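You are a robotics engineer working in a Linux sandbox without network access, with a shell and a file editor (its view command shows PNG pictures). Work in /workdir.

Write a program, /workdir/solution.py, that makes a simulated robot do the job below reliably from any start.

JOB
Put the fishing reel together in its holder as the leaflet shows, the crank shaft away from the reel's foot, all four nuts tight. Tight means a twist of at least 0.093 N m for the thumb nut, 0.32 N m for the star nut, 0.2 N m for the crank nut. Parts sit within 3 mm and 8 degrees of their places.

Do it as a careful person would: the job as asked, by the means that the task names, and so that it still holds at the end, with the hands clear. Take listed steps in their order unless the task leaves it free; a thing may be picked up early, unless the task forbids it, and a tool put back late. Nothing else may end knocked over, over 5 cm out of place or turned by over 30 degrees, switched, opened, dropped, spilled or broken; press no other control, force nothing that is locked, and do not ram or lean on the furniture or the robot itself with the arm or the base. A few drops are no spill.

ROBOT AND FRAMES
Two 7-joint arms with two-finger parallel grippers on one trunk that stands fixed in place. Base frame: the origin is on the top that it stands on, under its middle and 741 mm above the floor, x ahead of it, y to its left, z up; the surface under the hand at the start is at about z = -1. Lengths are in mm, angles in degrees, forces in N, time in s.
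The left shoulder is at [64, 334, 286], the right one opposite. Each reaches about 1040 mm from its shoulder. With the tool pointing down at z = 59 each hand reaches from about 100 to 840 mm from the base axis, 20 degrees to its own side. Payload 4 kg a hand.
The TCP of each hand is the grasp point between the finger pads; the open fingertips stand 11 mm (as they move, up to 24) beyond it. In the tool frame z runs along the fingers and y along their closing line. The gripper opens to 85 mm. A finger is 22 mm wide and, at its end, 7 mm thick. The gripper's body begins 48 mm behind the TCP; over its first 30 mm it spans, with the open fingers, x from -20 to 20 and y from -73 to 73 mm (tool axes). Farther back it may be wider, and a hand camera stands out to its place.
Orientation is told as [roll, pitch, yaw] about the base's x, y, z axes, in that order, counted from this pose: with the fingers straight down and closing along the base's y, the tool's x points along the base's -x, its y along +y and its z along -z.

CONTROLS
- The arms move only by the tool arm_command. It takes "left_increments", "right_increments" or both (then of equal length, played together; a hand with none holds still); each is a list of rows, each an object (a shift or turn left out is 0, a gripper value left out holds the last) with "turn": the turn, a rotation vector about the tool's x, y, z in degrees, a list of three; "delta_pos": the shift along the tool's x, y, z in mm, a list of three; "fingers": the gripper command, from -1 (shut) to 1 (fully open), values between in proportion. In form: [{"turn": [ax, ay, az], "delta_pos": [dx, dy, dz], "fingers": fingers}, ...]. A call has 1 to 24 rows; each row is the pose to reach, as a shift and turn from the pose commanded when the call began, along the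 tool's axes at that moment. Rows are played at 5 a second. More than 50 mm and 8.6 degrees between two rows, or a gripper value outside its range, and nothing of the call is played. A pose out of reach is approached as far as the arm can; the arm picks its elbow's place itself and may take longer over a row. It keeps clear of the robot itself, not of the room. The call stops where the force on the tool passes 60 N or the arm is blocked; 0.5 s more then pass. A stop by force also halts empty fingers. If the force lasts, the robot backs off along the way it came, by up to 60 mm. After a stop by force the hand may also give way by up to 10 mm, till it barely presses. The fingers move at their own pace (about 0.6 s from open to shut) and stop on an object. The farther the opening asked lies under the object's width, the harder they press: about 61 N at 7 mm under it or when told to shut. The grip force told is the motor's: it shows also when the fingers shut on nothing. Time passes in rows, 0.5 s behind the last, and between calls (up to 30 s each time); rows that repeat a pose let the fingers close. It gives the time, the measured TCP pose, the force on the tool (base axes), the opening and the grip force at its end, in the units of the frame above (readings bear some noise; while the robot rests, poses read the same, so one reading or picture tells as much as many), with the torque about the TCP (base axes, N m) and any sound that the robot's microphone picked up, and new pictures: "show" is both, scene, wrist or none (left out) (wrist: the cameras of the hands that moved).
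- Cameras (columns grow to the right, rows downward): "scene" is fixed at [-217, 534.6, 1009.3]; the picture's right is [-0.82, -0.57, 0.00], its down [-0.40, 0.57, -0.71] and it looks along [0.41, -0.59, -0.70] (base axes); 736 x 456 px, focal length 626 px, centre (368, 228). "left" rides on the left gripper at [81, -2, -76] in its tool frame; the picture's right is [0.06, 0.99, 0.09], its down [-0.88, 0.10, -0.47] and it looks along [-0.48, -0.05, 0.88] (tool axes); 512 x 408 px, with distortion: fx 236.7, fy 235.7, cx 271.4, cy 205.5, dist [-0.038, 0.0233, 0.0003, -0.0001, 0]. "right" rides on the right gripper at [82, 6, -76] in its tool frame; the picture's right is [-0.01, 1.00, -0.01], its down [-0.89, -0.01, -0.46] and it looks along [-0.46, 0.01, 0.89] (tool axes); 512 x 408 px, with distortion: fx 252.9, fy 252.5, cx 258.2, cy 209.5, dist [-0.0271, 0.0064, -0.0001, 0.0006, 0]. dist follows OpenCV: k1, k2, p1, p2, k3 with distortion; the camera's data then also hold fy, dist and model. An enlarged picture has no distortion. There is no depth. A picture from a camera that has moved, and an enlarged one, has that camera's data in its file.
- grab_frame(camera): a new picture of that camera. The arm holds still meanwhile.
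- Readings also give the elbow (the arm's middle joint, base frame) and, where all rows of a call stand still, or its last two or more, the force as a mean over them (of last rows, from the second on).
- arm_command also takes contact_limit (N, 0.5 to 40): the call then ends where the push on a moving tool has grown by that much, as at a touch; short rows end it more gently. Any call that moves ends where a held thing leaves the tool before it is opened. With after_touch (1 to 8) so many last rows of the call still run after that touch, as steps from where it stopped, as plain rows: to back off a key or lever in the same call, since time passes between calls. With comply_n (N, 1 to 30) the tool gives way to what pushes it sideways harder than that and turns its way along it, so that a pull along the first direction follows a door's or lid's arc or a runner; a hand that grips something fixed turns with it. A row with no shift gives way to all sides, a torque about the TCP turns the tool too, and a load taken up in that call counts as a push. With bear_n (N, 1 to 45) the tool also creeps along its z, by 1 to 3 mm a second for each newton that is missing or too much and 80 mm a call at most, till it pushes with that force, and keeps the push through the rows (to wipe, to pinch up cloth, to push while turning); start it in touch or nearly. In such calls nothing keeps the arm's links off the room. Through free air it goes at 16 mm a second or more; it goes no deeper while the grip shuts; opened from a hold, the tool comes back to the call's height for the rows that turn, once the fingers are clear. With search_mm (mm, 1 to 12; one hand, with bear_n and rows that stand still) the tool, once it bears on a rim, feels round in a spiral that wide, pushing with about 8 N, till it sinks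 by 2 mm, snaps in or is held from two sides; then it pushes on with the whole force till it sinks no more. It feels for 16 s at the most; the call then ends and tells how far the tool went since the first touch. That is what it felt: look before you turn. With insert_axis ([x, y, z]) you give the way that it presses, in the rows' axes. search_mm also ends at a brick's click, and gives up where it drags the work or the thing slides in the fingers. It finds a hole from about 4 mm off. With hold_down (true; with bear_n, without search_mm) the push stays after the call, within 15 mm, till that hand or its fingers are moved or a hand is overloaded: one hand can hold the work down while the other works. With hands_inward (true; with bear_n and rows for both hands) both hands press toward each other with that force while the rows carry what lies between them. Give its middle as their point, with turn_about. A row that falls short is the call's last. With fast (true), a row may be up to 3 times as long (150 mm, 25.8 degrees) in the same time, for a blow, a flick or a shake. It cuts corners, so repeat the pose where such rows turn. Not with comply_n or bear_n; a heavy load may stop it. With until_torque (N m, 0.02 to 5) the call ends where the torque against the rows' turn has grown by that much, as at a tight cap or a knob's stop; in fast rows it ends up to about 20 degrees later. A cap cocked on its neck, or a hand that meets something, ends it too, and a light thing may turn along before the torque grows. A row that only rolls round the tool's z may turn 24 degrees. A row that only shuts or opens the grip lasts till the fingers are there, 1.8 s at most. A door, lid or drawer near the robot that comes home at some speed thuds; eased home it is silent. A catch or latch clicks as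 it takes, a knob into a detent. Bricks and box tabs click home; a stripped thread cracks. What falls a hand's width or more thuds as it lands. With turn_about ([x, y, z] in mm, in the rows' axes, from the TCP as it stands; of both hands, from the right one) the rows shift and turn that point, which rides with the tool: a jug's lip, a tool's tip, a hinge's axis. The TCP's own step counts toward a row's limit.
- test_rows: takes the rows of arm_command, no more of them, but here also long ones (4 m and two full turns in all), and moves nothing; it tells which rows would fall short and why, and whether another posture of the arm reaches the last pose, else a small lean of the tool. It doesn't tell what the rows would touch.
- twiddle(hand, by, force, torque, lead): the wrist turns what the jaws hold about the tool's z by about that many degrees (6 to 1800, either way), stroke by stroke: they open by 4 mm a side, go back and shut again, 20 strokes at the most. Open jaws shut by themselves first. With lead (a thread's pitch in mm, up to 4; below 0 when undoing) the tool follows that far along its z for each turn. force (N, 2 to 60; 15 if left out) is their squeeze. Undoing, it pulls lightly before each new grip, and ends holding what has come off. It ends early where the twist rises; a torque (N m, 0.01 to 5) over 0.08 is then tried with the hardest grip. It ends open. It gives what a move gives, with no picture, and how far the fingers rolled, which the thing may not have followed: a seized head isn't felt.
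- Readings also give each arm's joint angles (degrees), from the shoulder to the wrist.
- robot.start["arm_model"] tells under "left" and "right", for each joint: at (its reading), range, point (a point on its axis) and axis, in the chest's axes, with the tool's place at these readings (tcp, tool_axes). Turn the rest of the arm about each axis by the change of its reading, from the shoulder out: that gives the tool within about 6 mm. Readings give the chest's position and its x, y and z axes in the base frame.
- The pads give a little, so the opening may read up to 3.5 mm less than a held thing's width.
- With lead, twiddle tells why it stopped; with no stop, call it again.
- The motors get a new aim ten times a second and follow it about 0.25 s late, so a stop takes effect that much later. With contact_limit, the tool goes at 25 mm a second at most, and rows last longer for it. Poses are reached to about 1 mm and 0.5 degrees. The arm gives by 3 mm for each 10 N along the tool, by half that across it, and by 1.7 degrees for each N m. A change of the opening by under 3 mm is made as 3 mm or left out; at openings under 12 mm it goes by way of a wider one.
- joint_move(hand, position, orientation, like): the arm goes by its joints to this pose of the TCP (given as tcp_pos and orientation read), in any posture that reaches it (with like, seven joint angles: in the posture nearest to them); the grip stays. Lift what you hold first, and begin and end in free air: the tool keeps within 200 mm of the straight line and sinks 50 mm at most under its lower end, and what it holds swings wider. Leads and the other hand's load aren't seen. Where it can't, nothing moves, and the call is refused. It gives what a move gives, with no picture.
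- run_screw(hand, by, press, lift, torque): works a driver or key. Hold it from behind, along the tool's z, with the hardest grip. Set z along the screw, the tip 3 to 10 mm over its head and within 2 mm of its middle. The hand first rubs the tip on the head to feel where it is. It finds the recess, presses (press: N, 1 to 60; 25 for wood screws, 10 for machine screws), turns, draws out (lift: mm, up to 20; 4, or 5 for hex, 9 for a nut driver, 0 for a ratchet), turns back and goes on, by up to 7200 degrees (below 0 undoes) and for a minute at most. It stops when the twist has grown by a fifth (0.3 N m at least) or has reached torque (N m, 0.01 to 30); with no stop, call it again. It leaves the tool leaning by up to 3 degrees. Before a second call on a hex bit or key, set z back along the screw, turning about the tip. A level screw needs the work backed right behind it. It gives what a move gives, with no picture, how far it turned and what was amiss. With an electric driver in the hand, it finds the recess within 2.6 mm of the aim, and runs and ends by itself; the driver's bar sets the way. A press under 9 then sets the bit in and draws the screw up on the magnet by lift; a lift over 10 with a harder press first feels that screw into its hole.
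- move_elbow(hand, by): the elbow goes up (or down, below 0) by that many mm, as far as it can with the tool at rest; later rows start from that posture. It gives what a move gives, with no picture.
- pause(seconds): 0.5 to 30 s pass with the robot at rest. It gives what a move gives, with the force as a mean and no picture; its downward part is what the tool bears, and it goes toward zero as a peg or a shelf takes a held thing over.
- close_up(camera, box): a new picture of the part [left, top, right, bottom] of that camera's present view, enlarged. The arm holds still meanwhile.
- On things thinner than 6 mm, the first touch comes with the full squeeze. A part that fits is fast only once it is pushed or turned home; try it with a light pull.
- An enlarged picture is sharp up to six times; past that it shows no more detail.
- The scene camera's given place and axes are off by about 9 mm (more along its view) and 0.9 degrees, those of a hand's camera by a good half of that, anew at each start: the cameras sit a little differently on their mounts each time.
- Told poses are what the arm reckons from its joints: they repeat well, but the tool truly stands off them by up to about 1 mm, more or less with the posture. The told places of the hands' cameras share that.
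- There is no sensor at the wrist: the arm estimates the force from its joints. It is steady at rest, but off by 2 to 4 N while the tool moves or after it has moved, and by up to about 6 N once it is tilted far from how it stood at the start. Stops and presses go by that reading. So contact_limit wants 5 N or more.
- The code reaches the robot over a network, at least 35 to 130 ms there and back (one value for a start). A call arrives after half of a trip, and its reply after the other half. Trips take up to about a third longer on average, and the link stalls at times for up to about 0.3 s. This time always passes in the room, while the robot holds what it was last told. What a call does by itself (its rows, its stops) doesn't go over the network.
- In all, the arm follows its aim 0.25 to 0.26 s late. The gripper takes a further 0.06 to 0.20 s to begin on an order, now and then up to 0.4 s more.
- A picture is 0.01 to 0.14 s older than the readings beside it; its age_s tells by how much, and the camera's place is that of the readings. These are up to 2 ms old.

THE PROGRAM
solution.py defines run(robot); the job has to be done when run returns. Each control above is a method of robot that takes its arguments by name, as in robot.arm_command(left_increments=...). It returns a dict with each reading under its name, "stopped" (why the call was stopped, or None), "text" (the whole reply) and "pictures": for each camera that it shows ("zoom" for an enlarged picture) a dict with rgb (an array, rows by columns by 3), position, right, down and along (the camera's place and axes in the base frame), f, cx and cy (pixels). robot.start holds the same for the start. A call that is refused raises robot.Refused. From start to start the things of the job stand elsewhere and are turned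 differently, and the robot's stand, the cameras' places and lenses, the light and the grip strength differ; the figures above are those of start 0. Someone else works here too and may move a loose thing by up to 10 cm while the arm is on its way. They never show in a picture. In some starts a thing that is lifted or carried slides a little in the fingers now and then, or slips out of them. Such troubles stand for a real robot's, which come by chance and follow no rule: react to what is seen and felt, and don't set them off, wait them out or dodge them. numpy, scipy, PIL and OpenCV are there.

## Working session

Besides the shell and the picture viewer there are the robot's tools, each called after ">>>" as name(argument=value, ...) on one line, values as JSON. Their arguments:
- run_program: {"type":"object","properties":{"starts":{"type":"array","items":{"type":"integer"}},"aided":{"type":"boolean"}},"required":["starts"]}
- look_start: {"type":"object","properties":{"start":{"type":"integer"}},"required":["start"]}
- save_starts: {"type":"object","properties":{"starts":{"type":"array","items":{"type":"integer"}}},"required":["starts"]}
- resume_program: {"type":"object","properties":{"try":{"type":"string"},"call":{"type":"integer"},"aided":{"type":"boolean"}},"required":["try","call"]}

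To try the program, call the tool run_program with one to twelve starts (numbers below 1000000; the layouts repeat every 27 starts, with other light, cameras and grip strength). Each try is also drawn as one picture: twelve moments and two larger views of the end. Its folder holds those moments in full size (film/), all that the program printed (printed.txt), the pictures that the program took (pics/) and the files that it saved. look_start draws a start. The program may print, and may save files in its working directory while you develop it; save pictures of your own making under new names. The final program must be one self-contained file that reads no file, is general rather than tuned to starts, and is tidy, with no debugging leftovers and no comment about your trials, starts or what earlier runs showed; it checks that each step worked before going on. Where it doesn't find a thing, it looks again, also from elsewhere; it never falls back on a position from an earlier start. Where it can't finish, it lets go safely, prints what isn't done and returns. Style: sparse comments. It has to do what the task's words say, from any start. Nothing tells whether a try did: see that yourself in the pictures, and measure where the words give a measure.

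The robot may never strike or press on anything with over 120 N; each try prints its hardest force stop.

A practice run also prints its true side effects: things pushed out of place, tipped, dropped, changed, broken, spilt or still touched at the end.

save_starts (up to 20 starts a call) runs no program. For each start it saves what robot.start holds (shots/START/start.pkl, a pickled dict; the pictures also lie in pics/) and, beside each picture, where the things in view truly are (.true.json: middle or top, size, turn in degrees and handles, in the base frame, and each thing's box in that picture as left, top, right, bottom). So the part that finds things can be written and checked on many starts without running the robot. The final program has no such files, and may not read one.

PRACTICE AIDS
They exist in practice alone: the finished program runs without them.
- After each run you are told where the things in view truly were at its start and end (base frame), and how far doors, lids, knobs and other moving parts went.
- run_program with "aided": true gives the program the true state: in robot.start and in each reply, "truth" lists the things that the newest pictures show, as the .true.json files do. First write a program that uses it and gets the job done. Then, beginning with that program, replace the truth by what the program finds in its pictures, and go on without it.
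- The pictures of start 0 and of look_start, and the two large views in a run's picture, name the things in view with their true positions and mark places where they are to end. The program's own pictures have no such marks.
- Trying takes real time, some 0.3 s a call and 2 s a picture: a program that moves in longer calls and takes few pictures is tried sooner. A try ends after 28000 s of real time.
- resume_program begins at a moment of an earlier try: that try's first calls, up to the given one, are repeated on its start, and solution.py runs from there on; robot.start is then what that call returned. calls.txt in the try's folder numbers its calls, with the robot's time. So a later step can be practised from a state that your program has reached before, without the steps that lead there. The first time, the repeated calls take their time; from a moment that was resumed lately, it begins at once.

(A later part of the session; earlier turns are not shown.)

```bash
cd /workdir; wc -l src/*.py dev/*.py tmp/*.py | tail -60; df -h /workdir | tail -1
```

```text
   101 src/a_geometry.py
   171 src/b_shape.py
   165 src/c_parts.py
   191 src/d_vision.py
   232 src/e_arm.py
   126 src/f_bench.py
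   332 src/g_finding.py
   203 src/h_grasps.py
   143 src/i_handling.py
   177 src/j_assembly.py
    29 dev/base0.py
    53 dev/base1.py
    60 dev/devlog.py
    94 dev/exp1.py
   104 dev/exp2.py
   119 dev/exp3.py
    30 dev/exp4.py
    32 dev/exp5.py
    19 dev/resume.py
    20 dev/x1.py
    29 tmp/cart.py
    19 tmp/cmp.py
    57 tmp/det.py
    35 tmp/det2.py
    41 tmp/det3.py
    46 tmp/dv.py
    45 tmp/e1.py
   162 tmp/e2.py
     4 tmp/ed.py
    30 tmp/ld.py
    19 tmp/mos.py
    19 tmp/off.py
    19 tmp/pv.py
     5 tmp/sheet.py
    27 tmp/stats.py
    12 tmp/t1.py
     9 tmp/t2.py
    13 tmp/t20.py
    13 tmp/t21.py
     8 tmp/t22.py
    22 tmp/t23.py
    13 tmp/t24.py
    29 tmp/t25.py
    28 tmp/t3.py
     6 tmp/t30.py
    10 tmp/t31.py
    16 tmp/t32.py
    13 tmp/t33.py
    21 tmp/t34.py
    19 tmp/t35.py
     8 tmp/t36.py
    36 tmp/t4.py
    40 tmp/t5.py
    26 tmp/t6.py
    17 tmp/t7.py
     9 tmp/t8.py
  3326 total
/dev/vda        252G  4.3G   77G   6% /
```

```bash
cd /workdir && cat src/a_geometry.py src/b_shape.py src/c_parts.py
```

```text
"""Puts the fishing reel together in its holder, in the order of the leaflet.

Parts are found and measured by fitting their edges to the hand cameras' pictures.
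Lengths are in mm, angles in degrees; poses are 4 x 4 matrices in the base frame.
"""
from copy import copy
from functools import cached_property, lru_cache
from itertools import product
from operator import itemgetter

import cv2
import numpy as np
from numpy.linalg import inv, norm
from scipy import ndimage
from scipy.spatial import ConvexHull
from scipy.spatial.transform import Rotation


# ---------------------------------------------------------------- geometry

def pose(shift=(0, 0, 0), turn=(0, 0, 0)):
    T = np.eye(4)
    T[:3, :3] = cv2.Rodrigues(np.radians(np.array(turn, float)))[0]
    T[:3, 3] = shift
    return T


def rz(angle):
    return pose(turn=(0, 0, angle))


def ry(angle):
    return pose(turn=(0, angle, 0))


def rx(angle):
    return pose(turn=(angle, 0, 0))


def up(height):
    return pose((0, 0, height))


def apply(T, points):
    return np.asarray(points) @ T[:3, :3].T + T[:3, 3]


def turn_of(T):
    return Rotation.from_matrix(T[:3, :3]).as_rotvec(degrees=True)


def wrap(angle, period=360):
    return (angle + period / 2) % period - period / 2


def bearing(v):
    return np.degrees(np.arctan2(v[1], v[0]))


def heading(angle):
    return np.array([np.cos(np.radians(angle)), np.sin(np.radians(angle)), 0 * angle]).T


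def unit(v):
    return v / np.maximum(norm(v, axis=-1, keepdims=True), 1e-9)


def swing(a, b):
    """The shortest turn that takes direction a to direction b."""
    axis = np.cross(a, b)
    return unit(axis) * np.degrees(np.arctan2(norm(axis), np.dot(a, b)))


def nudge(T, x):
    """T shifted and turned about its origin, along the base's axes."""
    return pose(T[:3, 3] + x[:3], x[3:6]) @ pose(-T[:3, 3]) @ T


def change(A, B):
    """The nudge that takes A to B."""
    return np.r_[B[:3, 3] - A[:3, 3], turn_of(B @ inv(A))]


def slant(T):
    return np.degrees(np.arccos(np.clip(T[2, 2], -1, 1)))


def lattice(reach, step, a=(1, 0, 0), b=(0, 1, 0)):
    ticks = step * np.arange(-round(reach / step), round(reach / step) + 1.)
    return (ticks[:, None, None] * np.array(a) + ticks[:, None] * np.array(b)).reshape(-1, 3)


Z = np.array([0., 0., 1.])
FLAT = np.array([1., 1., 0.])
DOWN = ry(180)
first = itemgetter(0)


def tool(place, yaw, tilt=0):
    """A tool pose whose camera faces along yaw; a positive tilt raises the camera."""
    return pose(place) @ rz(yaw) @ ry(tilt) @ DOWN
from a_geometry import *  #DEV


# ---------------------------------------------------------------- shapes

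class Shape:
    """A rigid thing as edges that a picture shows and solids that hide them."""

    def __init__(self):
        self.rings, self.walls, self.lines, self.tubes, self.blocks, self.corners = [], [], [], [], [], []

    def ring(self, r, z, at=(0, 0)):
        self.rings.append((*at, z, r))
        return self

    def wall(self, r0, z0, r1, z1, at=(0, 0)):
        self.walls.append((*at, r0, z0, r1, z1))
        return self

    def solid(self, r, z0, z1, at=(0, 0), bore=0):
        self.tubes.append((*at, bore, r, z0, z1))
        self.corners += [[*at, z] + r * heading(np.arange(0, 360, 90 if r < 5 else 30)) for z in (z0, z1)]
        return self

    def convex(self, corners):
        faces = np.unique(ConvexHull(corners).equations.round(6), axis=0)
        self.blocks.append((faces[:, :3], -faces[:, 3]))
        self.corners.append(corners)
        return self

    def outline(self, corners, z):
        self.lines += [((*a, z), (*b, z)) for a, b in zip(corners, np.roll(corners, -1, 0))]
        return self

    def tube(self, r, z0, z1, bore=0, chamfer=0, mouth=0, at=(0, 0)):
        for z, inward in ((z0, 1), (z1, -1)):
            self.ring(r - chamfer, z, at)
            if chamfer:
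                self.ring(r, z + inward * chamfer, at)
            if bore:
                self.ring(bore + mouth, z, at)
            if mouth:
                self.ring(bore, z + inward * mouth, at)
        self.solid(r - chamfer, z0, z1, at, bore + mouth)
        if chamfer or mouth:
            self.tubes.append((*at, bore, r, z0 + max(chamfer, mouth), z1 - max(chamfer, mouth)))
        return self.wall(r, z0 + chamfer, r, z1 - chamfer, at)

    def prism(self, corners, z0, z1, edges=True):
        if edges:
            self.outline(corners, z0).outline(corners, z1)
            self.lines += [((*c, z0), (*c, z1)) for c in corners]
        return self.convex([(*c, z) for c in corners for z in (z0, z1)])

    def box(self, x0, x1, y0, y1, z0, z1, edges=True):
        return self.prism([(x0, y0), (x1, y0), (x1, y1), (x0, y1)], z0, z1, edges)

    @cached_property
    def skin(self):
        return np.vstack(self.corners)

    @cached_property
    def ball(self):
        centre = (self.skin.min(0) + self.skin.max(0)) / 2
        return centre, 1.04 * norm(self.skin - centre, axis=1).max()

    def distance(self, points):
        gap = np.full(len(points), np.inf)
        if self.tubes:
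            x, y, _, outer, z0, z1 = np.array(self.tubes).T[:, :, None]
            beside = np.hypot(points[:, 0] - x, points[:, 1] - y) - outer
            beyond = np.maximum(z0 - points[:, 2], points[:, 2] - z1)
            gap = (np.hypot(beside.clip(0), beyond.clip(0)) + np.maximum(beside, beyond).clip(None, 0)).min(0)
        for normals, offsets in self.blocks:
            gap = np.minimum(gap, (points @ normals.T - offsets).max(1))
        return gap

    def top(self, points):
        """The height of the highest broad face over or under each point."""
        heights = [np.full(len(points), -np.inf)]
        for x, y, inner, outer, _, z in self.tubes:
            r = np.hypot(points[:, 0] - x, points[:, 1] - y)
            heights.append(np.where((outer > 15) & (r >= inner) & (r < outer), z, -np.inf))
        for normals, offsets in self.blocks:
            level = abs(normals[:, 2]) < 0.5
            within = (points @ normals[level].T < offsets[level]).all(1)
            heights.append(np.where(within, offsets[normals[:, 2].argmax()], -np.inf))
        return np.max(heights, axis=0)

    def hides(self, eye, points, margin=-0.06):
        ray = eye - points
        hidden = np.zeros(len(points), bool)
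        if self.tubes:
            x, y, inner, outer, z0, z1 = np.array(self.tubes).T[:, :, None]
            rise = np.where(abs(ray[:, 2]) < 1e-6, 1e-6, ray[:, 2])
            a, b = (z0 - margin - points[:, 2]) / rise, (z1 + margin - points[:, 2]) / rise
            first, last = np.minimum(a, b).clip(0, 1), np.maximum(a, b).clip(0, 1)
            dx, dy = points[:, 0] - x, points[:, 1] - y
            nearest = -(dx * ray[:, 0] + dy * ray[:, 1]) / (ray[:, 0] ** 2 + ray[:, 1] ** 2 + 1e-9)
            r0, r1, r2 = (np.hypot(dx + t * ray[:, 0], dy + t * ray[:, 1])
                          for t in (nearest.clip(first, last), first, last))
            in_wall = (inner == 0) | (np.maximum(r1, r2) > inner - margin)
            hidden = ((last > first) & (r0 < outer + margin) & in_wall).any(0)
        for normals, offsets in self.blocks:
            rate = ray @ normals.T + 1e-9
            t = (offsets + margin - points @ normals.T) / rate
            hidden |= np.where(rate < 0, t, 0).max(1).clip(0) < np.where(rate > 0, t, 1).min(1).clip(None, 1)
        return hidden

    def edges(self, eye, spacing):
        """Points on the edges that are seen from eye, and the edges' directions there."""
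        points, tangents, lines = [np.zeros((0, 3))], [np.zeros((0, 3))], list(self.lines)
        for x, y, z, r in self.rings:
            count = max(8, int(2 * np.pi * r / spacing))
            out = heading(np.arange(count) * 360 / count + 37 * r)
            points.append([x, y, z] + r * out)
            tangents.append(out[:, [1, 0, 2]] * [-1, 1, 0])
        for x, y, r0, z0, r1, z1 in self.walls:
            toward = eye[:2] - [x, y]
            cosine = (r0 + (r1 - r0) * (eye[2] - z0) / (z1 - z0)) / (norm(toward) + 1e-9)
            for sign in (1, -1) if abs(cosine) < 1 else ():
                out = heading(bearing(toward) + sign * np.degrees(np.arccos(cosine)))
                lines.append(([x, y, z0] + r0 * out, [x, y, z1] + r1 * out))
        if lines:
            a, b = np.array(lines, float).transpose(1, 0, 2)
            seen_length = norm(np.cross(b - a, unit(eye - a)), axis=1)
            counts = np.ceil(seen_length / spacing - 0.15).astype(int)
            which = np.repeat(np.arange(len(a)), counts)
            share = (np.arange(len(which)) - (np.cumsum(counts) - counts)[which] + 0.5) / counts[which]
            points.append(a[which] + share[:, None] * (b - a)[which])
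            tangents.append(unit(b - a)[which])
        points, tangents = np.vstack(points), np.vstack(tangents)
        seen = ~self.hides(eye, points)
        return points[seen], tangents[seen]


class Body:
    """A shape at a place."""

    def __init__(self, shape, T):
        self.shape, self.T = shape, T

    @property
    def centre(self):
        return apply(self.T, self.shape.ball[0])

    def local(self, points):
        return (points - self.T[:3, 3]) @ self.T[:3, :3]


def in_sight(eye, points, bodies):
    seen = np.ones(len(points), bool)
    rays = unit(points - eye)
    for body in bodies:
        toward = body.centre - eye
        near = seen & (toward @ toward - (rays @ toward).clip(0) ** 2 < body.shape.ball[1] ** 2)
        if near.any():
            seen[near] = ~body.shape.hides(body.local(eye), body.local(points[near]), 0.4)
    return seen


def gaps(balls, bodies, far=60):
    """The least distance from each body to the balls (rows of x, y, z and radius), up to far."""
    low, high = (balls[:, :3] - balls[:, 3:]).min(0), (balls[:, :3] + balls[:, 3:]).max(0)
    out = np.full(len(bodies), float(far))
    for i, body in enumerate(bodies):
        centre, reach = body.centre, body.shape.ball[1] + far
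        if norm(centre - centre.clip(low, high)) < reach:
            near = balls[norm(balls[:, :3] - centre, axis=1) - balls[:, 3] < reach]
            out[i] = (body.shape.distance(body.local(near[:, :3])) - near[:, 3]).min(initial=far)
    return out
from b_shape import *  #DEV


# ---------------------------------------------------------------- the reel
# The frame's axes: x along its two rods, y toward its foot, z up from the holder's top.

ROD_A, ROD_B, PIN, SHAFT = (-39, 0), (39, 0), (0, -39), (0, -24)
BOARD = 16


def dish_shape():
    s = Shape().tube(47, 0, 20, bore=31, chamfer=1.2).ring(31, 10).solid(32, 0, 10)
    return s.tube(8, 9, 18, bore=3.2, chamfer=1, mouth=1)


def frame_shape():
    s = dish_shape().tube(2.35, 19, 34, chamfer=0.8, at=PIN)
    for at in (ROD_A, ROD_B):
        s.wall(2.32, 20, 2.32, 82, at).wall(2.5, 83, 2.5, 95, at).ring(2.5, 95.3, at).solid(2.3, 20, 96, at)
    return s.box(-5.8, 5.8, 44, 55, 5, 46).box(-32, 32, 53.1, 57, 33, 46.3)


def spool_shape():
    s = Shape().tube(2.97, 0, 70, chamfer=1).tube(6, 50.2, 51.8).wall(25, 13, 25, 47).solid(25, 12, 48)
    return s.tube(28, 9.8, 12.4, chamfer=0.7).tube(28, 47.4, 50.1, chamfer=0.7)


def plate_shape():
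    s = Shape().tube(47, 0, 5).ring(3, 5, ROD_A).ring(3, 5, ROD_B).ring(3.7, 5)
    s.ring(3.55, 5, SHAFT).wall(3.55, 5, 3.55, 29, SHAFT).wall(4, 34, 4, 62, SHAFT)
    return s.ring(4, 62.6, SHAFT).ring(3, 63.7, SHAFT).solid(3.55, 4, 63, SHAFT).solid(4, 33, 62.6, SHAFT)


def gear_shape(teeth, root, tip, flank, height, bore):
    tooth = [(root, -flank, 0), (tip, -0.52, 0), (tip, 0.52, 0), (root, flank, 0)]
    corners = np.vstack([apply(rz(360 * k / teeth), tooth) for k in range(teeth)])[:, :2]
    s = Shape().outline(corners, height).outline(corners, 0).ring(bore, height).ring(bore, 0)
    return s.wall(tip - 0.3, 0, tip - 0.3, height).solid(tip - 1.5, 0, height, bore=bore)


def cover_shape():
    s = Shape().ring(46.8, 17.8).ring(47, 0).wall(47, 0, 47, 17).solid(46.8, 0, 17.8).tube(10, 17, 27, chamfer=1)
    return s.ring(3.1, 18, ROD_A).ring(3.1, 18, ROD_B).ring(8.3, 18, SHAFT)


def star_shape():
    s = Shape().tube(9, 0, 12, bore=4.3, chamfer=0.5, mouth=0.85)
    arm = [(7, -4.55, 0), (22, -2.9, 0), (23.7, -0.5, 0), (23.7, 0.5, 0), (22, 2.9, 0), (7, 4.55, 0)]
    face = [(7, -4, 0), (21.7, -2.3, 0), (23.1, 0, 0), (21.7, 2.3, 0), (7, 4, 0)]
    for k in range(6):
        s.prism(apply(rz(60 * k), arm)[:, :2], 3.8, 10.1).outline(apply(rz(60 * k), face)[:, :2], 10.7)
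    return s


def crank_shape():
    s = Shape().tube(9, 0, 8, bore=4.3, chamfer=0.65, mouth=0.85).box(-48, 48, -6, 6, 0, 4)
    for at in ((-43, 0), (43, 0)):
        s.ring(5.9, 31, at).ring(8.4, 28.2, at).wall(8.4, 15, 8.4, 28, at).wall(5.7, 5, 8.2, 14, at)
        s.solid(8.35, 14, 28.2, at).solid(5.6, 4, 30.9, at)
    return s


def thumb_nut_shape():
    s = Shape().ring(8.56, 14).ring(3.65, 14).ring(2.75, 13.2).ring(9, 0.7).ring(3.65, 0).wall(9, 1, 9, 13)
    return s.solid(8.45, 0, 14, bore=3.6).solid(8.9, 0.8, 13.2, bore=2.75)


def cap_shape():
    s = Shape().ring(9.45, 12.6).ring(9.5, 0.6).ring(8.4, 14.6).wall(9.9, 1, 9.9, 12.5)
    return s.solid(9.4, 0, 12.6).solid(8.3, 12, 14.6).solid(4, 14, 17)


def holder_shape():
    s = Shape().box(-80, 80, -80, 80, -BOARD, 0)
    for at in (*product((-37.5, 37.5), repeat=2), (-11.5, 55), (11.5, 55)):
        s.solid(4.8, 0, 12, at)
    return s


def block_shape():
    s = Shape().box(-74.5, 74.5, -34.5, 34.5, 0, 14).ring(3.6, 14, (-35, 0))
    for at in ((28, -21.5), (28, 21.5), (65, 0)):
        s.tube(2.3, 14, 26, at=at)
    return s


def leaflet_shape():
    sheet = pose((0, -96, 2)) @ rx(61)
    s = Shape().convex([(x, *p) for x in (-210, 210) for p in ((-96, 0), (-96, 2), (49.4, 264.3), (97, 0))])
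    s.lines += [apply(sheet, [(x, 0, 0.1), (x, 300, 0.1)]) for x in (-210, 210)]
    s.lines += [apply(sheet, [(x, 95, 0.1), (x, 271, 0.1)]) for x in (-122, -41, 41, 122)]
    s.lines += [apply(sheet, [(-210, y, 0.1), (210, y, 0.1)]) for y in (0, 95, 183, 271, 300)]
    return s


class Hold:
    """A stretch of a part, from z0 to z1 along the upright line through axle, that the pads can pinch."""

    def __init__(self, width, z0, z1, axle=(0, 0), spin_step=15):
        self.width, self.z0, self.z1, self.axle = width, z0, z1, axle
        self.middle, self.spins = pose((*axle, (z0 + z1) / 2)), range(0, 360, spin_step)


class Kind:
    """A sort of part, fitted by the first of its holds. It looks the same after a turn by period (0: after
    any turn), and like sketch from afar. It can come to lie tipped about its x axis by any of the angles
    in rests, and is righted by putting it down at ever smaller angles out of stages."""

    def __init__(self, name, shape, colour=None, holds=(), period=0, rests=(), stages=(), reversible=False, sketch=None):
        self.name, self.shape, self.colour, self.holds = name, shape, colour, holds
        self.period, self.rests, self.stages, self.reversible = period, rests, (0, *stages), reversible
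        self.sketch, self.sketch_period = sketch or (shape, period)
        self.radius, self.height = norm(shape.skin[:, :2], axis=1).max(), shape.skin[:, 2].max()
        self.middle, self.reversal = np.array([0, 0, self.height / 2]), up(self.height) @ rx(180)
        self.extent = np.hypot(self.radius, self.height / 2)
        self.step = np.clip(self.radius / 9, 2.6 if sketch else 1.4, 3.5)
        self.spots = min(0.55 * self.radius, 28) * heading(np.arange(0, 360, 60)) + Z * min(self.height / 2, 20)

    def resting(self, turn):
        """The part turned like this and standing on the origin."""
        T = turn @ pose(-self.middle)
        return up(-apply(T, self.shape.skin)[:, 2].min()) @ T

    def aligned(self, T, like):
        """The pose nearest to like in which the part looks as it does at T."""
        if self.reversible and T[:3, 2] @ like[:3, 2] < 0:
            T = T @ self.reversal
        turn = bearing((inv(T) @ like)[:, 0])
        return T @ rz(turn - wrap(turn, self.period) if self.period else turn)


FRAME = Kind("reel frame", frame_shape(), period=360)
HOLDER = Kind("holder", holder_shape())
LEAFLET = Kind("leaflet", leaflet_shape())
BLOCK = Kind("block", block_shape(), "brown", period=360, sketch=(Shape().box(-74.5, 74.5, -34.5, 34.5, 0, 14), 180))
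PILLAR = Kind("pillar", Shape().tube(6, 0, 40, bore=2.95, chamfer=0.52, mouth=0.82), "grey", [Hold(12, 20, 40)],
              rests=[90], reversible=True)
SPOOL = Kind("spool", spool_shape(), "grey", [Hold(6, 54, 70), Hold(56, 9, 30)], rests=[22, 90, 141], stages=[22, 90])
PLATE = Kind("bridge plate", plate_shape(), "grey", [Hold(8, 36, 63, SHAFT), Hold(8, 20, 40, SHAFT)], 360,
             rests=[-139], stages=[42], sketch=(Shape().tube(47, 0, 5, bore=3.7), 0))
SMALL_GEAR = Kind("small gear", gear_shape(12, 5.85, 8.05, 1.08, 12, 3.32), "brown", [Hold(13, 2.5, 12)], 30,
                  rests=[90], reversible=True, sketch=(Shape().tube(7.4, 0, 12, bore=3.3), 0))
LARGE_GEAR = Kind("large gear", gear_shape(29, 16, 18.02, 1.2, 9, 4.27), "brown", [Hold(33, 2, 9)], 360 / 29,
                  stages=[45], reversible=True, sketch=(Shape().tube(17.2, 0, 9, bore=4.3), 0))
COLLAR = Kind("drag collar", Shape().tube(13, 0, 3, chamfer=0.55).tube(7.5, 2, 19, bore=4.5, chamfer=1), "black",
              [Hold(15, 6, 19), Hold(26, 0, 3)], rests=[109, 180], stages=[30, 109])
COVER = Kind("gear cover", cover_shape(), "blue", [Hold(20, 19.5, 27)], 360,
             rests=[166, 180], sketch=(Shape().tube(47, 0, 18).tube(10, 17, 27), 0))
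THUMB_NUT = Kind("thumb nut", thumb_nut_shape(), "grey", [Hold(18, 4.5, 14)], rests=[90], reversible=True)
STAR_NUT = Kind("star nut", star_shape(), "brown", [Hold(42, 4, 10.5, spin_step=60)], 60, rests=[180], stages=[70])
CRANK = Kind("crank", crank_shape(), "black", [Hold(18, 1.8, 8, spin_step=180), Hold(17, 15, 28, (43, 0)),
                                               Hold(17, 15, 28, (-43, 0))], 180, rests=[100])
CRANK_NUT = Kind("crank nut", cap_shape(), "black", [Hold(20, 3, 13)], rests=[90, 180], stages=[90])
CRANK.spots = np.array([(-43., 0, 24), (43, 0, 24)])
PLATE.spots[:, 2], SPOOL.spots[:, 2], PILLAR.spots[::2, 2] = 5, 50, 37


class Thing(Body):
    def __init__(self, kind, T, score=1):
        super().__init__(kind.shape, T)
        self.kind, self.score = kind, score

    @property
    def middle(self):
        return apply(self.T, self.kind.middle)
```

```bash
cd /workdir && cat src/d_vision.py src/e_arm.py
```

```text
from c_parts import *  #DEV


# ---------------------------------------------------------------- pictures

def camera_pose(picture):
    T = np.eye(4)
    T[:3] = np.c_[picture["right"], picture["down"], picture["along"], picture["position"]]
    T[:3, :3] = Rotation.from_matrix(T[:3, :3]).as_matrix()
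    return T


def sample(image, uv):
    uv = np.asarray(uv, np.float32)
    flat = uv.reshape(len(uv), -1, 2)
    out = [cv2.remap(image, flat[i:i + 30000], None, cv2.INTER_LINEAR, borderMode=cv2.BORDER_REPLICATE)
           for i in range(0, len(flat), 30000)]
    return np.concatenate(out).reshape(uv.shape[:-1] + image.shape[2:])


class View:
    """An enlarged picture; screens are the bodies known to stand in it."""

    def __init__(self, picture, correction=np.eye(4), grey=140):
        self.rgb, self.f = picture["rgb"], picture["f"]
        self.centre = np.array([picture["cx"], picture["cy"]])
        self.told = camera_pose(picture)
        self.T = self.told @ correction
        self.grey, self.screens, self.fields = grey, [], {}

    @property
    def eye(self):
        return self.T[:3, 3]

    def pixels(self, local):
        return self.centre + self.f * local[..., :2] / np.maximum(local[..., 2:], 1)

    def project(self, points):
        return self.pixels(apply(inv(self.T), points))

    def on_level(self, uv, z):
        ray = self.T[:3, :3] @ np.r_[(uv - self.centre) / self.f, 1]
        return self.eye + ray * (z - self.eye[2]) / min(ray[2], -0.01)

    def inside(self, uv, border=3):
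        return ((uv > border) & (uv < np.array(self.rgb.shape[1::-1]) - 1 - border)).all(-1)

    def shows(self, points):
        return self.inside(self.project(points)) & in_sight(self.eye, points, self.screens)

    def behind(self, bodies):
        twin = copy(self)
        twin.screens = self.screens + bodies
        return twin

    def scale(self, point):
        """Millimetres to the pixel at that point."""
        return max(apply(inv(self.T), point)[2], 30) / self.f

    @cached_property
    def smooth(self):
        return cv2.GaussianBlur(self.rgb.astype(np.float32), (0, 0), 0.7)

    @cached_property
    def grain(self):
        steps = norm(self.smooth[::3, 2::3] - self.smooth[::3, :-2:3], axis=2) / 2
        return max(float(np.percentile(steps, 40)), 0.5)

    @cached_property
    def colours(self):
        """Masks of the colours, judged against the bench's grey."""
        r, g, b = ((cv2.blur(self.rgb, (3, 3)) + np.float32(5)) / np.float32(self.grey)).transpose(2, 0, 1)
        blue, brown = (b > 1.35 * r) & (b > 1.15 * g), (r > 1.25 * b) & (r > 1.02 * g)
        return {"blue": blue, "brown": brown, "black": (g < 0.48) & ~blue & ~brown, "grey": (g > 0.44) & ~blue & ~brown}

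    def directions(self, shrink):
        """The edges' directions as doubled angles, in the picture made smaller by that factor."""
        if shrink not in self.fields:
            small = cv2.resize(self.rgb.astype(np.float32), None, fx=1 / shrink, fy=1 / shrink,
                               interpolation=cv2.INTER_AREA)
            gx, gy = cv2.Sobel(small, -1, 1, 0) / 8, cv2.Sobel(small, -1, 0, 1) / 8
            xx, yy, xy = (gx * gx).sum(2), (gy * gy).sum(2), (gx * gy).sum(2)
            level = xx + yy + 0.3 * cv2.GaussianBlur(xx + yy, (0, 0), 1.5)
            level += max(8 * float(np.percentile(level, 30)), 12)
            field = np.dstack([(xx - yy) / level, 2 * xy / level])
            field[[0, -1]] = field[:, [0, -1]] = 0
            self.fields[shrink] = field
        return self.fields[shrink]

    def crossings(self, uv, normal, reach):
        """Offsets and strengths of the picture's edges along each normal."""
        t = np.arange(-reach - 2, reach + 3)
        across = normal[:, ::-1] * [1, -1]
        line = uv[:, None] + t[:, None] * normal[:, None]
        a, b, c = (sample(self.smooth, line + k * across[:, None]) for k in (-1.3, 0, 1.3))
        profile = (a + b + c) / 3
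        slope = norm(profile[:, 2:] - profile[:, :-2], axis=2) / 2
        skew = norm(c - a, axis=2)[:, 2:-2] / 2.6
        left, mid, right = slope[:, :-2], slope[:, 1:-1], slope[:, 2:]
        peak = (mid > left) & (mid >= right)
        strength = peak * mid ** 2 / (mid ** 2 + 6 * skew ** 2 + (3 * self.grain) ** 2)
        strength = np.maximum(strength - 0.15, 0) / 0.85
        offset = t[2:-2] + peak * 0.5 * (right - left) / np.maximum(2 * mid - left - right, 1e-6)
        best = np.argsort(-strength, axis=1)[:, :6]
        return np.take_along_axis(offset, best, 1), np.take_along_axis(strength, best, 1)


def visible_edges(view, shape, T, spacing=5):
    """Edge points in the shape's frame, with their pixels and their normals in the picture."""
    points, tangents = shape.edges(apply(inv(T), view.eye), spacing * view.scale(T[:3, 3]))
    seen = view.shows(apply(T, points))
    points, tangents = points[seen], tangents[seen]
    uv = view.project(apply(T, points))
    along = unit(view.project(apply(T, points + 0.1 * tangents)) - uv)
    return points, uv, along[:, ::-1] * [1, -1]


def shrinking(view, T, step):
    return 2 ** (max(0, round(2 * np.log2(step / 1.6 / view.scale(T[:3, 3])))) / 2)


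def agreement(view, shape, T, shifts, step, most=150, screened=True):
    """How well the picture's edges run like the shape's, for T moved by each of shifts (step apart)."""
    shrink = shrinking(view, T, step)
    points, tangents = shape.edges(apply(inv(T), view.eye), 1.5 * step)
    seen = in_sight(view.eye, apply(T, points), view.screens if screened else [])
    if seen.sum() < max(8, 0.2 * len(seen)):
        return np.zeros(len(shifts))
    chosen = np.nonzero(seen)[0][np.unique(np.linspace(0, seen.sum() - 1, most).astype(int))]
    local = inv(view.T) @ T
    points, tangents = apply(local, points[chosen]), tangents[chosen] @ local[:3, :3].T
    a, b = unit(view.pixels(points + 0.1 * tangents) - view.pixels(points)).T
    wanted = np.c_[b * b - a * a, -2 * a * b].astype(np.float32).ravel() / len(a) * min(1, 0.4 + float(seen.mean()))
    lens = np.array([[view.f, 0, view.centre[0] + 0.5 - shrink / 2],
                     [0, view.f, view.centre[1] + 0.5 - shrink / 2], [0, 0, shrink]])
    own = (lens @ points.T).astype(np.float32)
    moved = (lens @ (shifts @ view.T[:3, :3]).T).astype(np.float32)
    out = []
    for i in range(0, len(shifts), 2000):
        u, v, w = moved[:, i:i + 2000, None] + own[:, None]
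        w = np.maximum(w, 1)
        found = cv2.remap(view.directions(shrink), u / w, v / w, cv2.INTER_LINEAR)
        out.append(found.reshape(len(w), -1) @ wanted)
    return np.concatenate(out)


def likeness(view, shape, T):
    """How well the shape's edges show in the picture, from 0 to about 0.7; they must do so in all directions."""
    shrink = shrinking(view, T, 0.55)
    points, uv, normal = visible_edges(view, shape, T, 3 * shrink)
    share = len(points) / max(len(shape.edges(apply(inv(T), view.eye), 3 * shrink * view.scale(T[:3, 3]))[0]), 1)
    if len(points) < 12:
        return 0.
    a, b = normal.T
    met = (sample(view.directions(shrink), (uv + 0.5) / shrink - 0.5) * np.c_[a * a - b * b, 2 * a * b]).sum(1)
    rates = np.linalg.eigvals(np.linalg.solve(normal.T @ normal + np.eye(2), normal.T @ (normal * met[:, None]))).real
    return float(np.sqrt(rates.clip(0).prod())) * min(1, 0.5 + share)


def fit(pairs, placing, spread, reaches=(1.5, 0.6), start=None):
    """Finds the numbers x for which placing(x), a pose for each (view, shape) pair, best lays the
    shapes on the pictures' edges. Gives x and the share of edges that are met."""
    spread = np.array(spread, float)
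    x = np.zeros(len(spread)) if start is None else np.array(start, float)
    prior = np.diag(spread ** -2.)
    for reach in reaches:
        poses = placing(x)
        nudged = [placing(x + 0.01 * e) for e in np.eye(len(x))]
        rows = []
        for i, (view, shape) in enumerate(pairs):
            points, uv, normal = visible_edges(view, shape, poses[i])
            if len(points):
                pixels = int(np.clip(reach / view.scale(poses[i][:3, 3]), 4, 60))
                rates = [((view.project(apply(T[i], points)) - uv) * normal).sum(1) / 0.01 for T in nudged]
                rows.append((np.array(rates).T, *view.crossings(uv, normal, pixels), np.full(len(uv), pixels)))
        if sum(len(r[0]) for r in rows) < 12:
            return x, 0.
        J, offset, strength, pixels = (np.concatenate(c) for c in zip(*rows))
        step = np.zeros(len(x))
        for k in np.linspace(0, 1.2, 16).clip(0, 1):
            sigma = (pixels / 2.5) ** (1 - k)
            miss = offset - (J @ step)[:, None]
            pull = strength * np.exp(-0.5 * (miss / sigma[:, None]) ** 2)
            total = pull.sum(1)
            weight = 0.3 * total / (total + 0.2) / sigma ** 2
            H = J.T @ (J * weight[:, None]) + prior
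            error = (pull * miss).sum(1) / (total + 1e-9)
            step += 1.3 * np.linalg.solve(H, J.T @ (weight * error) - prior @ (x + step))
        x = x + step
    met = (strength * np.exp(-0.5 * (miss / 1.3) ** 2)).max(1)
    return x, float(met.mean())
from d_vision import *  #DEV


# ---------------------------------------------------------------- the arms

UPPER_ARM, FOREARM, HAND = 421, 314, 309
OPEN = 85
STROKE = 120


class Trouble(Exception):
    """A step did not work."""


def tip(width):
    """How far the fingertips stand beyond the TCP at this opening."""
    return np.sqrt(57.15 ** 2 - (width / 2 - 5.5) ** 2) - 32.9


def finger_boxes(width):
    end, near = tip(width), width / 2
    finger = ((11, 0, 6.6, -37.4, 0), (8, 6, 14, -45, -6), (19, 0, 31, -60, -39), (19, 0, min(44, 73 - near), -72, -55))
    return [(-x, x, *sorted((side * (near + y0), side * (near + y1))), end + z0, end + z1)
            for x, y0, y1, z0, z1 in finger for side in (1, -1)] + [(-20, 20, -73, 73, -100, -48)]


@lru_cache(maxsize=64)
def finger_shape(width):
    s = Shape()
    for box in finger_boxes(width):
        s.box(*box, edges=False)
    return s


@lru_cache(maxsize=64)
def hand_balls(width):
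    """The hand as balls in the tool's frame, with a margin that grows away from the fingertips."""
    balls = [(0, 0, z, 40) for z in range(-135, -HAND, -35)] + [(0, 0, -HAND, 50)]
    for box in finger_boxes(width) + [(-56, -30, -17, 17, -121, -77), (33, 78, -46, 46, -164, -139)]:
        spans = np.reshape(box, (3, 2))
        r = np.diff(spans).min() / 2
        inner = [np.linspace(a + r, b - r, int((b - a - 2 * r) / (1.7 * r) + 1.9)) for a, b in spans]
        balls += [*product(*inner, [r]), *product(*spans, [0])]
    balls = np.array(balls)
    balls[:, 3] += 0.5 + 0.035 * (tip(width) - balls[:, 2])
    return balls


def link(a, b, radius):
    return Body(Shape().solid(radius, -radius, norm(b - a) + radius), pose(a, swing(Z, unit(b - a + 0.01))))


class Arm:
    def __init__(self, robot, name):
        self.robot, self.name = robot, name
        self.side = 1 if name == "left" else -1
        start = robot.start
        self.shoulder = start["chest position"] + start["arm_model"][name]["point"][0] * FLAT
        self.read(start)
        self.aim = self.T
        self.lens = robot.grab_frame(camera=name)["pictures"][name]
        self.mount = inv(self.T) @ camera_pose(self.lens)
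        self.correction = np.eye(4)
        self.grey = np.median(self.lens["rgb"][:250], axis=(0, 1))
        self.load = self.load_seen = self.grasp = None

    def read(self, reply):
        turn = Rotation.from_euler("xyz", reply[self.name + "_orientation"], degrees=True)
        self.T = pose(reply[self.name + "_tcp_pos"], turn.as_rotvec(degrees=True)) @ DOWN
        self.force = np.array(reply[self.name + "_wrist_force"])
        self.twist = reply[self.name + "_torque"][2]
        self.elbow = np.array(reply[self.name + "_elbow"])
        self.joints = np.array(reply[self.name + "_joint angles"])
        self.width = reply[self.name + "_width"]
        self.stopped = reply["stopped"]
        note_reply(self, reply)  #LOG
        return reply

    def wrist(self, T):
        return T[:3, 3] - HAND * T[:3, 2] - self.shoulder

    def posture(self, T):
        """The joint angles at T with the elbow straight up."""
        wrist = self.wrist(T)
        span, azimuth = norm(wrist), bearing(wrist)
        bend = np.arccos(np.clip((span ** 2 - UPPER_ARM ** 2 - FOREARM ** 2) / (2 * UPPER_ARM * FOREARM), -1, 1))
        lean, bend = np.degrees([np.arccos(wrist[2] / span) - np.arcsin(FOREARM * np.sin(bend) / span), bend])
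        rest = (rz(azimuth) @ ry(lean + bend)).T @ T
        return np.array([-self.side * azimuth, lean, 0, bend, self.side * bearing(rest[:, 2]), slant(rest),
                         -self.side * bearing(rest[2])])

    def strain(self, T):
        """How near the joints come to their ends at T, from 0 (nowhere) to 1 (out of reach) and more."""
        ends = abs(self.posture(T)[[0, 4, 5, 6]] - [0, 0, 64, 0]) / [160, 100, 50, 165]
        return max(*ends, abs(norm(self.wrist(T)) - 491) / 240)

    def reach(self, T, joints):
        """Goes to T by the joints; False if the robot will not."""
        angles = Rotation.from_matrix((T @ DOWN)[:3, :3]).as_euler("xyz", degrees=True)
        before = self.joints, _STATE['t']  #LOG
        try:
            self.read(self.robot.joint_move(hand=self.name, position=T[:3, 3].tolist(), orientation=angles.tolist(),
                                            like=joints.tolist()))
        except self.robot.Refused:
            log('      REFUSED', self.name, self.joints, joints, T[:3, 3])  #LOG
            return False
        log('      hop', self.name, abs(self.joints - before[0]).max(), _STATE['t'] - before[1], abs(self.joints - joints).max(), norm(change(T, self.T)))  #LOG
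        self.aim = self.T
        return True

    def straighten(self):
        """Raises the elbow, which swings out as the tool turns, in steps that leave the tool where it is."""
        T = self.aim
        for remaining in range(int(abs(self.joints[2]) / 28), 0, -1):
            if not self.reach(T, self.joints + (self.posture(T) - self.joints) / (remaining + 0.2)) or self.stopped:
                return

    def hop(self, poses):
        """As many of the poses as lie on one straight move of the joints."""
        joints = (np.array([self.posture(T) for T in poses]) - self.posture(self.aim)) * [1, 1, 1, 1, 1, 0.7, 0.25]
        for count in range(2, len(poses) + 1):
            direction = unit(joints[count - 1])
            if norm(joints[:count] - np.outer(joints[:count] @ direction, direction), axis=1).max() > 0.8:
                return poses[:count - 1]
        return poses

    def holds(self):
        return bool(self.load) and self.width > self.grasp.hold.width - 4.5

    def coordinates(self, T):
        """Azimuth and radius of the wrist, height of the TCP, and the tool's lean and yaw against the arm."""
        wrist = self.wrist(T)
        local = rz(-bearing(wrist)) @ T
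        lean = swing(-Z, local[:3, 2])
        yaw = wrap(bearing((pose(turn=-lean) @ local)[:, 0]))
        return np.r_[bearing(wrist), norm(wrist[:2]), T[2, 3], lean, yaw]

    def placed(self, c):
        """The pose with these coordinates, its radius kept within reach."""
        T = rz(c[0]) @ pose(turn=c[3:6]) @ rz(c[6] + 180) @ DOWN
        rise = c[2] - HAND * T[2, 2] - self.shoulder[2]
        radius = np.clip(c[1], *np.sqrt((np.array([258, 724]) ** 2 - rise ** 2).clip(0)))
        T[:3, 3] = self.shoulder + radius * heading(c[0]) + rise * Z + HAND * T[:3, 2]
        return T

    def path(self, stops, step):
        poses = []
        for a, b in zip(stops, stops[1:]):
            probe = [self.placed(c) for c in np.linspace(a, b, 9)]
            moves = np.array([change(A, B) for A, B in zip(probe, probe[1:])])
            count = 8 * max(norm(moves[:, :3], axis=1).max() / step, norm(moves[:, 3:], axis=1).max() / 8.2)
            poses += [self.placed(c) for c in np.linspace(a, b, int(count + 0.99) + 1)[1:]]
        return poses

    def balls(self, poses, width, load=None):
        """The arm, its hand and the load at each of the poses."""
        hand = np.vstack([hand_balls(width), [*apply(self.mount @ self.correction, -16 * Z), 26]])
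        if load:
            hand = np.vstack([hand, np.insert(apply(load.T, load.shape.skin), 3, 0, axis=1)])
        balls = []
        for T in poses:
            wrist, lean = self.wrist(T), np.radians(self.posture(T)[1])
            elbow = UPPER_ARM * (np.sin(lean) * unit(wrist * FLAT) + np.cos(lean) * Z)
            limbs = self.shoulder + np.r_[np.linspace(wrist, elbow, 6)[1:], np.linspace(elbow / 2, elbow, 4)]
            balls += [np.c_[apply(T, hand[:, :3]), hand[:, 3]], np.insert(limbs, 3, 56, axis=1)]
        return np.vstack(balls)

    def links(self):
        wrist, palm = self.shoulder + self.wrist(self.T), apply(self.T, -110 * Z)
        return [link(self.shoulder, self.elbow, 62), link(self.elbow, wrist, 58), link(wrist, palm, 48),
                Body(Shape().box(-58, 108, -75, 75, -165, 24), self.T)]

    def play(self, poses, width=None, **options):
        """Goes through the poses; False if the arm was stopped or fell short."""
        for i in range(0, len(poses), 24):
            rows = []
            for T in poses[i:i + 24]:
                step = inv(self.aim) @ T
                rows.append({"delta_pos": step[:3, 3].tolist(), "turn": turn_of(step).tolist()})
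                if width is not None:
                    rows[-1]["fingers"] = float(np.clip(2 * width / OPEN - 1, -1, 1))
            reply = self.read(self.robot.arm_command(**{self.name + "_increments": rows}, **options))
            if self.stopped or "out of reach" in reply["text"]:
                self.aim = self.T
                return False
            self.aim = T
        return True

    def line(self, goal, step=12, width=None, rest=False, **options):
        move = change(self.aim, goal)
        count = int(max(norm(move[:3]) / step, norm(move[3:]) / 8.2)) + 1
        poses = [nudge(self.aim, move * (k + 1) / count) for k in range(count)]
        arrived = self.play(poses + 2 * rest * [goal], width, **options)
        if arrived and rest:
            self.aim = nudge(self.aim, 0.4 * change(self.aim, self.T))
        return arrived

    def roll(self, angle, step=23.5, **options):
        count = int(abs(angle) / step) + 1
        return self.play([self.aim @ rz(angle * (k + 1) / count) for k in range(count)], **options)

    def feel(self, goal, step):
        """Goes toward the goal till the tool touches something; True if it did."""
        return not self.line(goal, step, contact_limit=8)

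    def rise(self, height):
        return self.line(up(height) @ self.aim, 10, rest=True)

    def grip(self, width):
        self.play(2 * [self.aim], width)

    def camera(self, T):
        return T @ self.mount @ self.correction

    def pixels(self, T, points):
        local = apply(inv(self.camera(T)), points)
        return [self.lens["cx"], self.lens["cy"]] + self.lens["f"] * local[..., :2] / np.maximum(local[..., 2:], 20)

    def enlarge(self, u=0, v=0, half=np.inf):
        rows, columns = self.lens["rgb"].shape[:2]
        half = int(np.clip(half, rows / 12, rows / 2))
        wide = int(half * columns / rows)
        u, v = int(np.clip(u, wide, columns - wide)), int(np.clip(v, half, rows - half))
        reply = self.robot.close_up(camera=self.name, box=[u - wide, v - half, u + wide, v + half])
        view = View(reply["pictures"]["zoom"], self.correction, self.grey)
        view.arm, view.tool = self, view.told @ inv(self.mount)
        view.screens.append(Body(finger_shape(self.width), view.tool))
        return view

    def look(self, point, radius):
        depth = max(apply(inv(self.camera(self.T)), point)[2], 20)
        return self.enlarge(*self.pixels(self.T, point), self.lens["f"] * radius / depth)
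```

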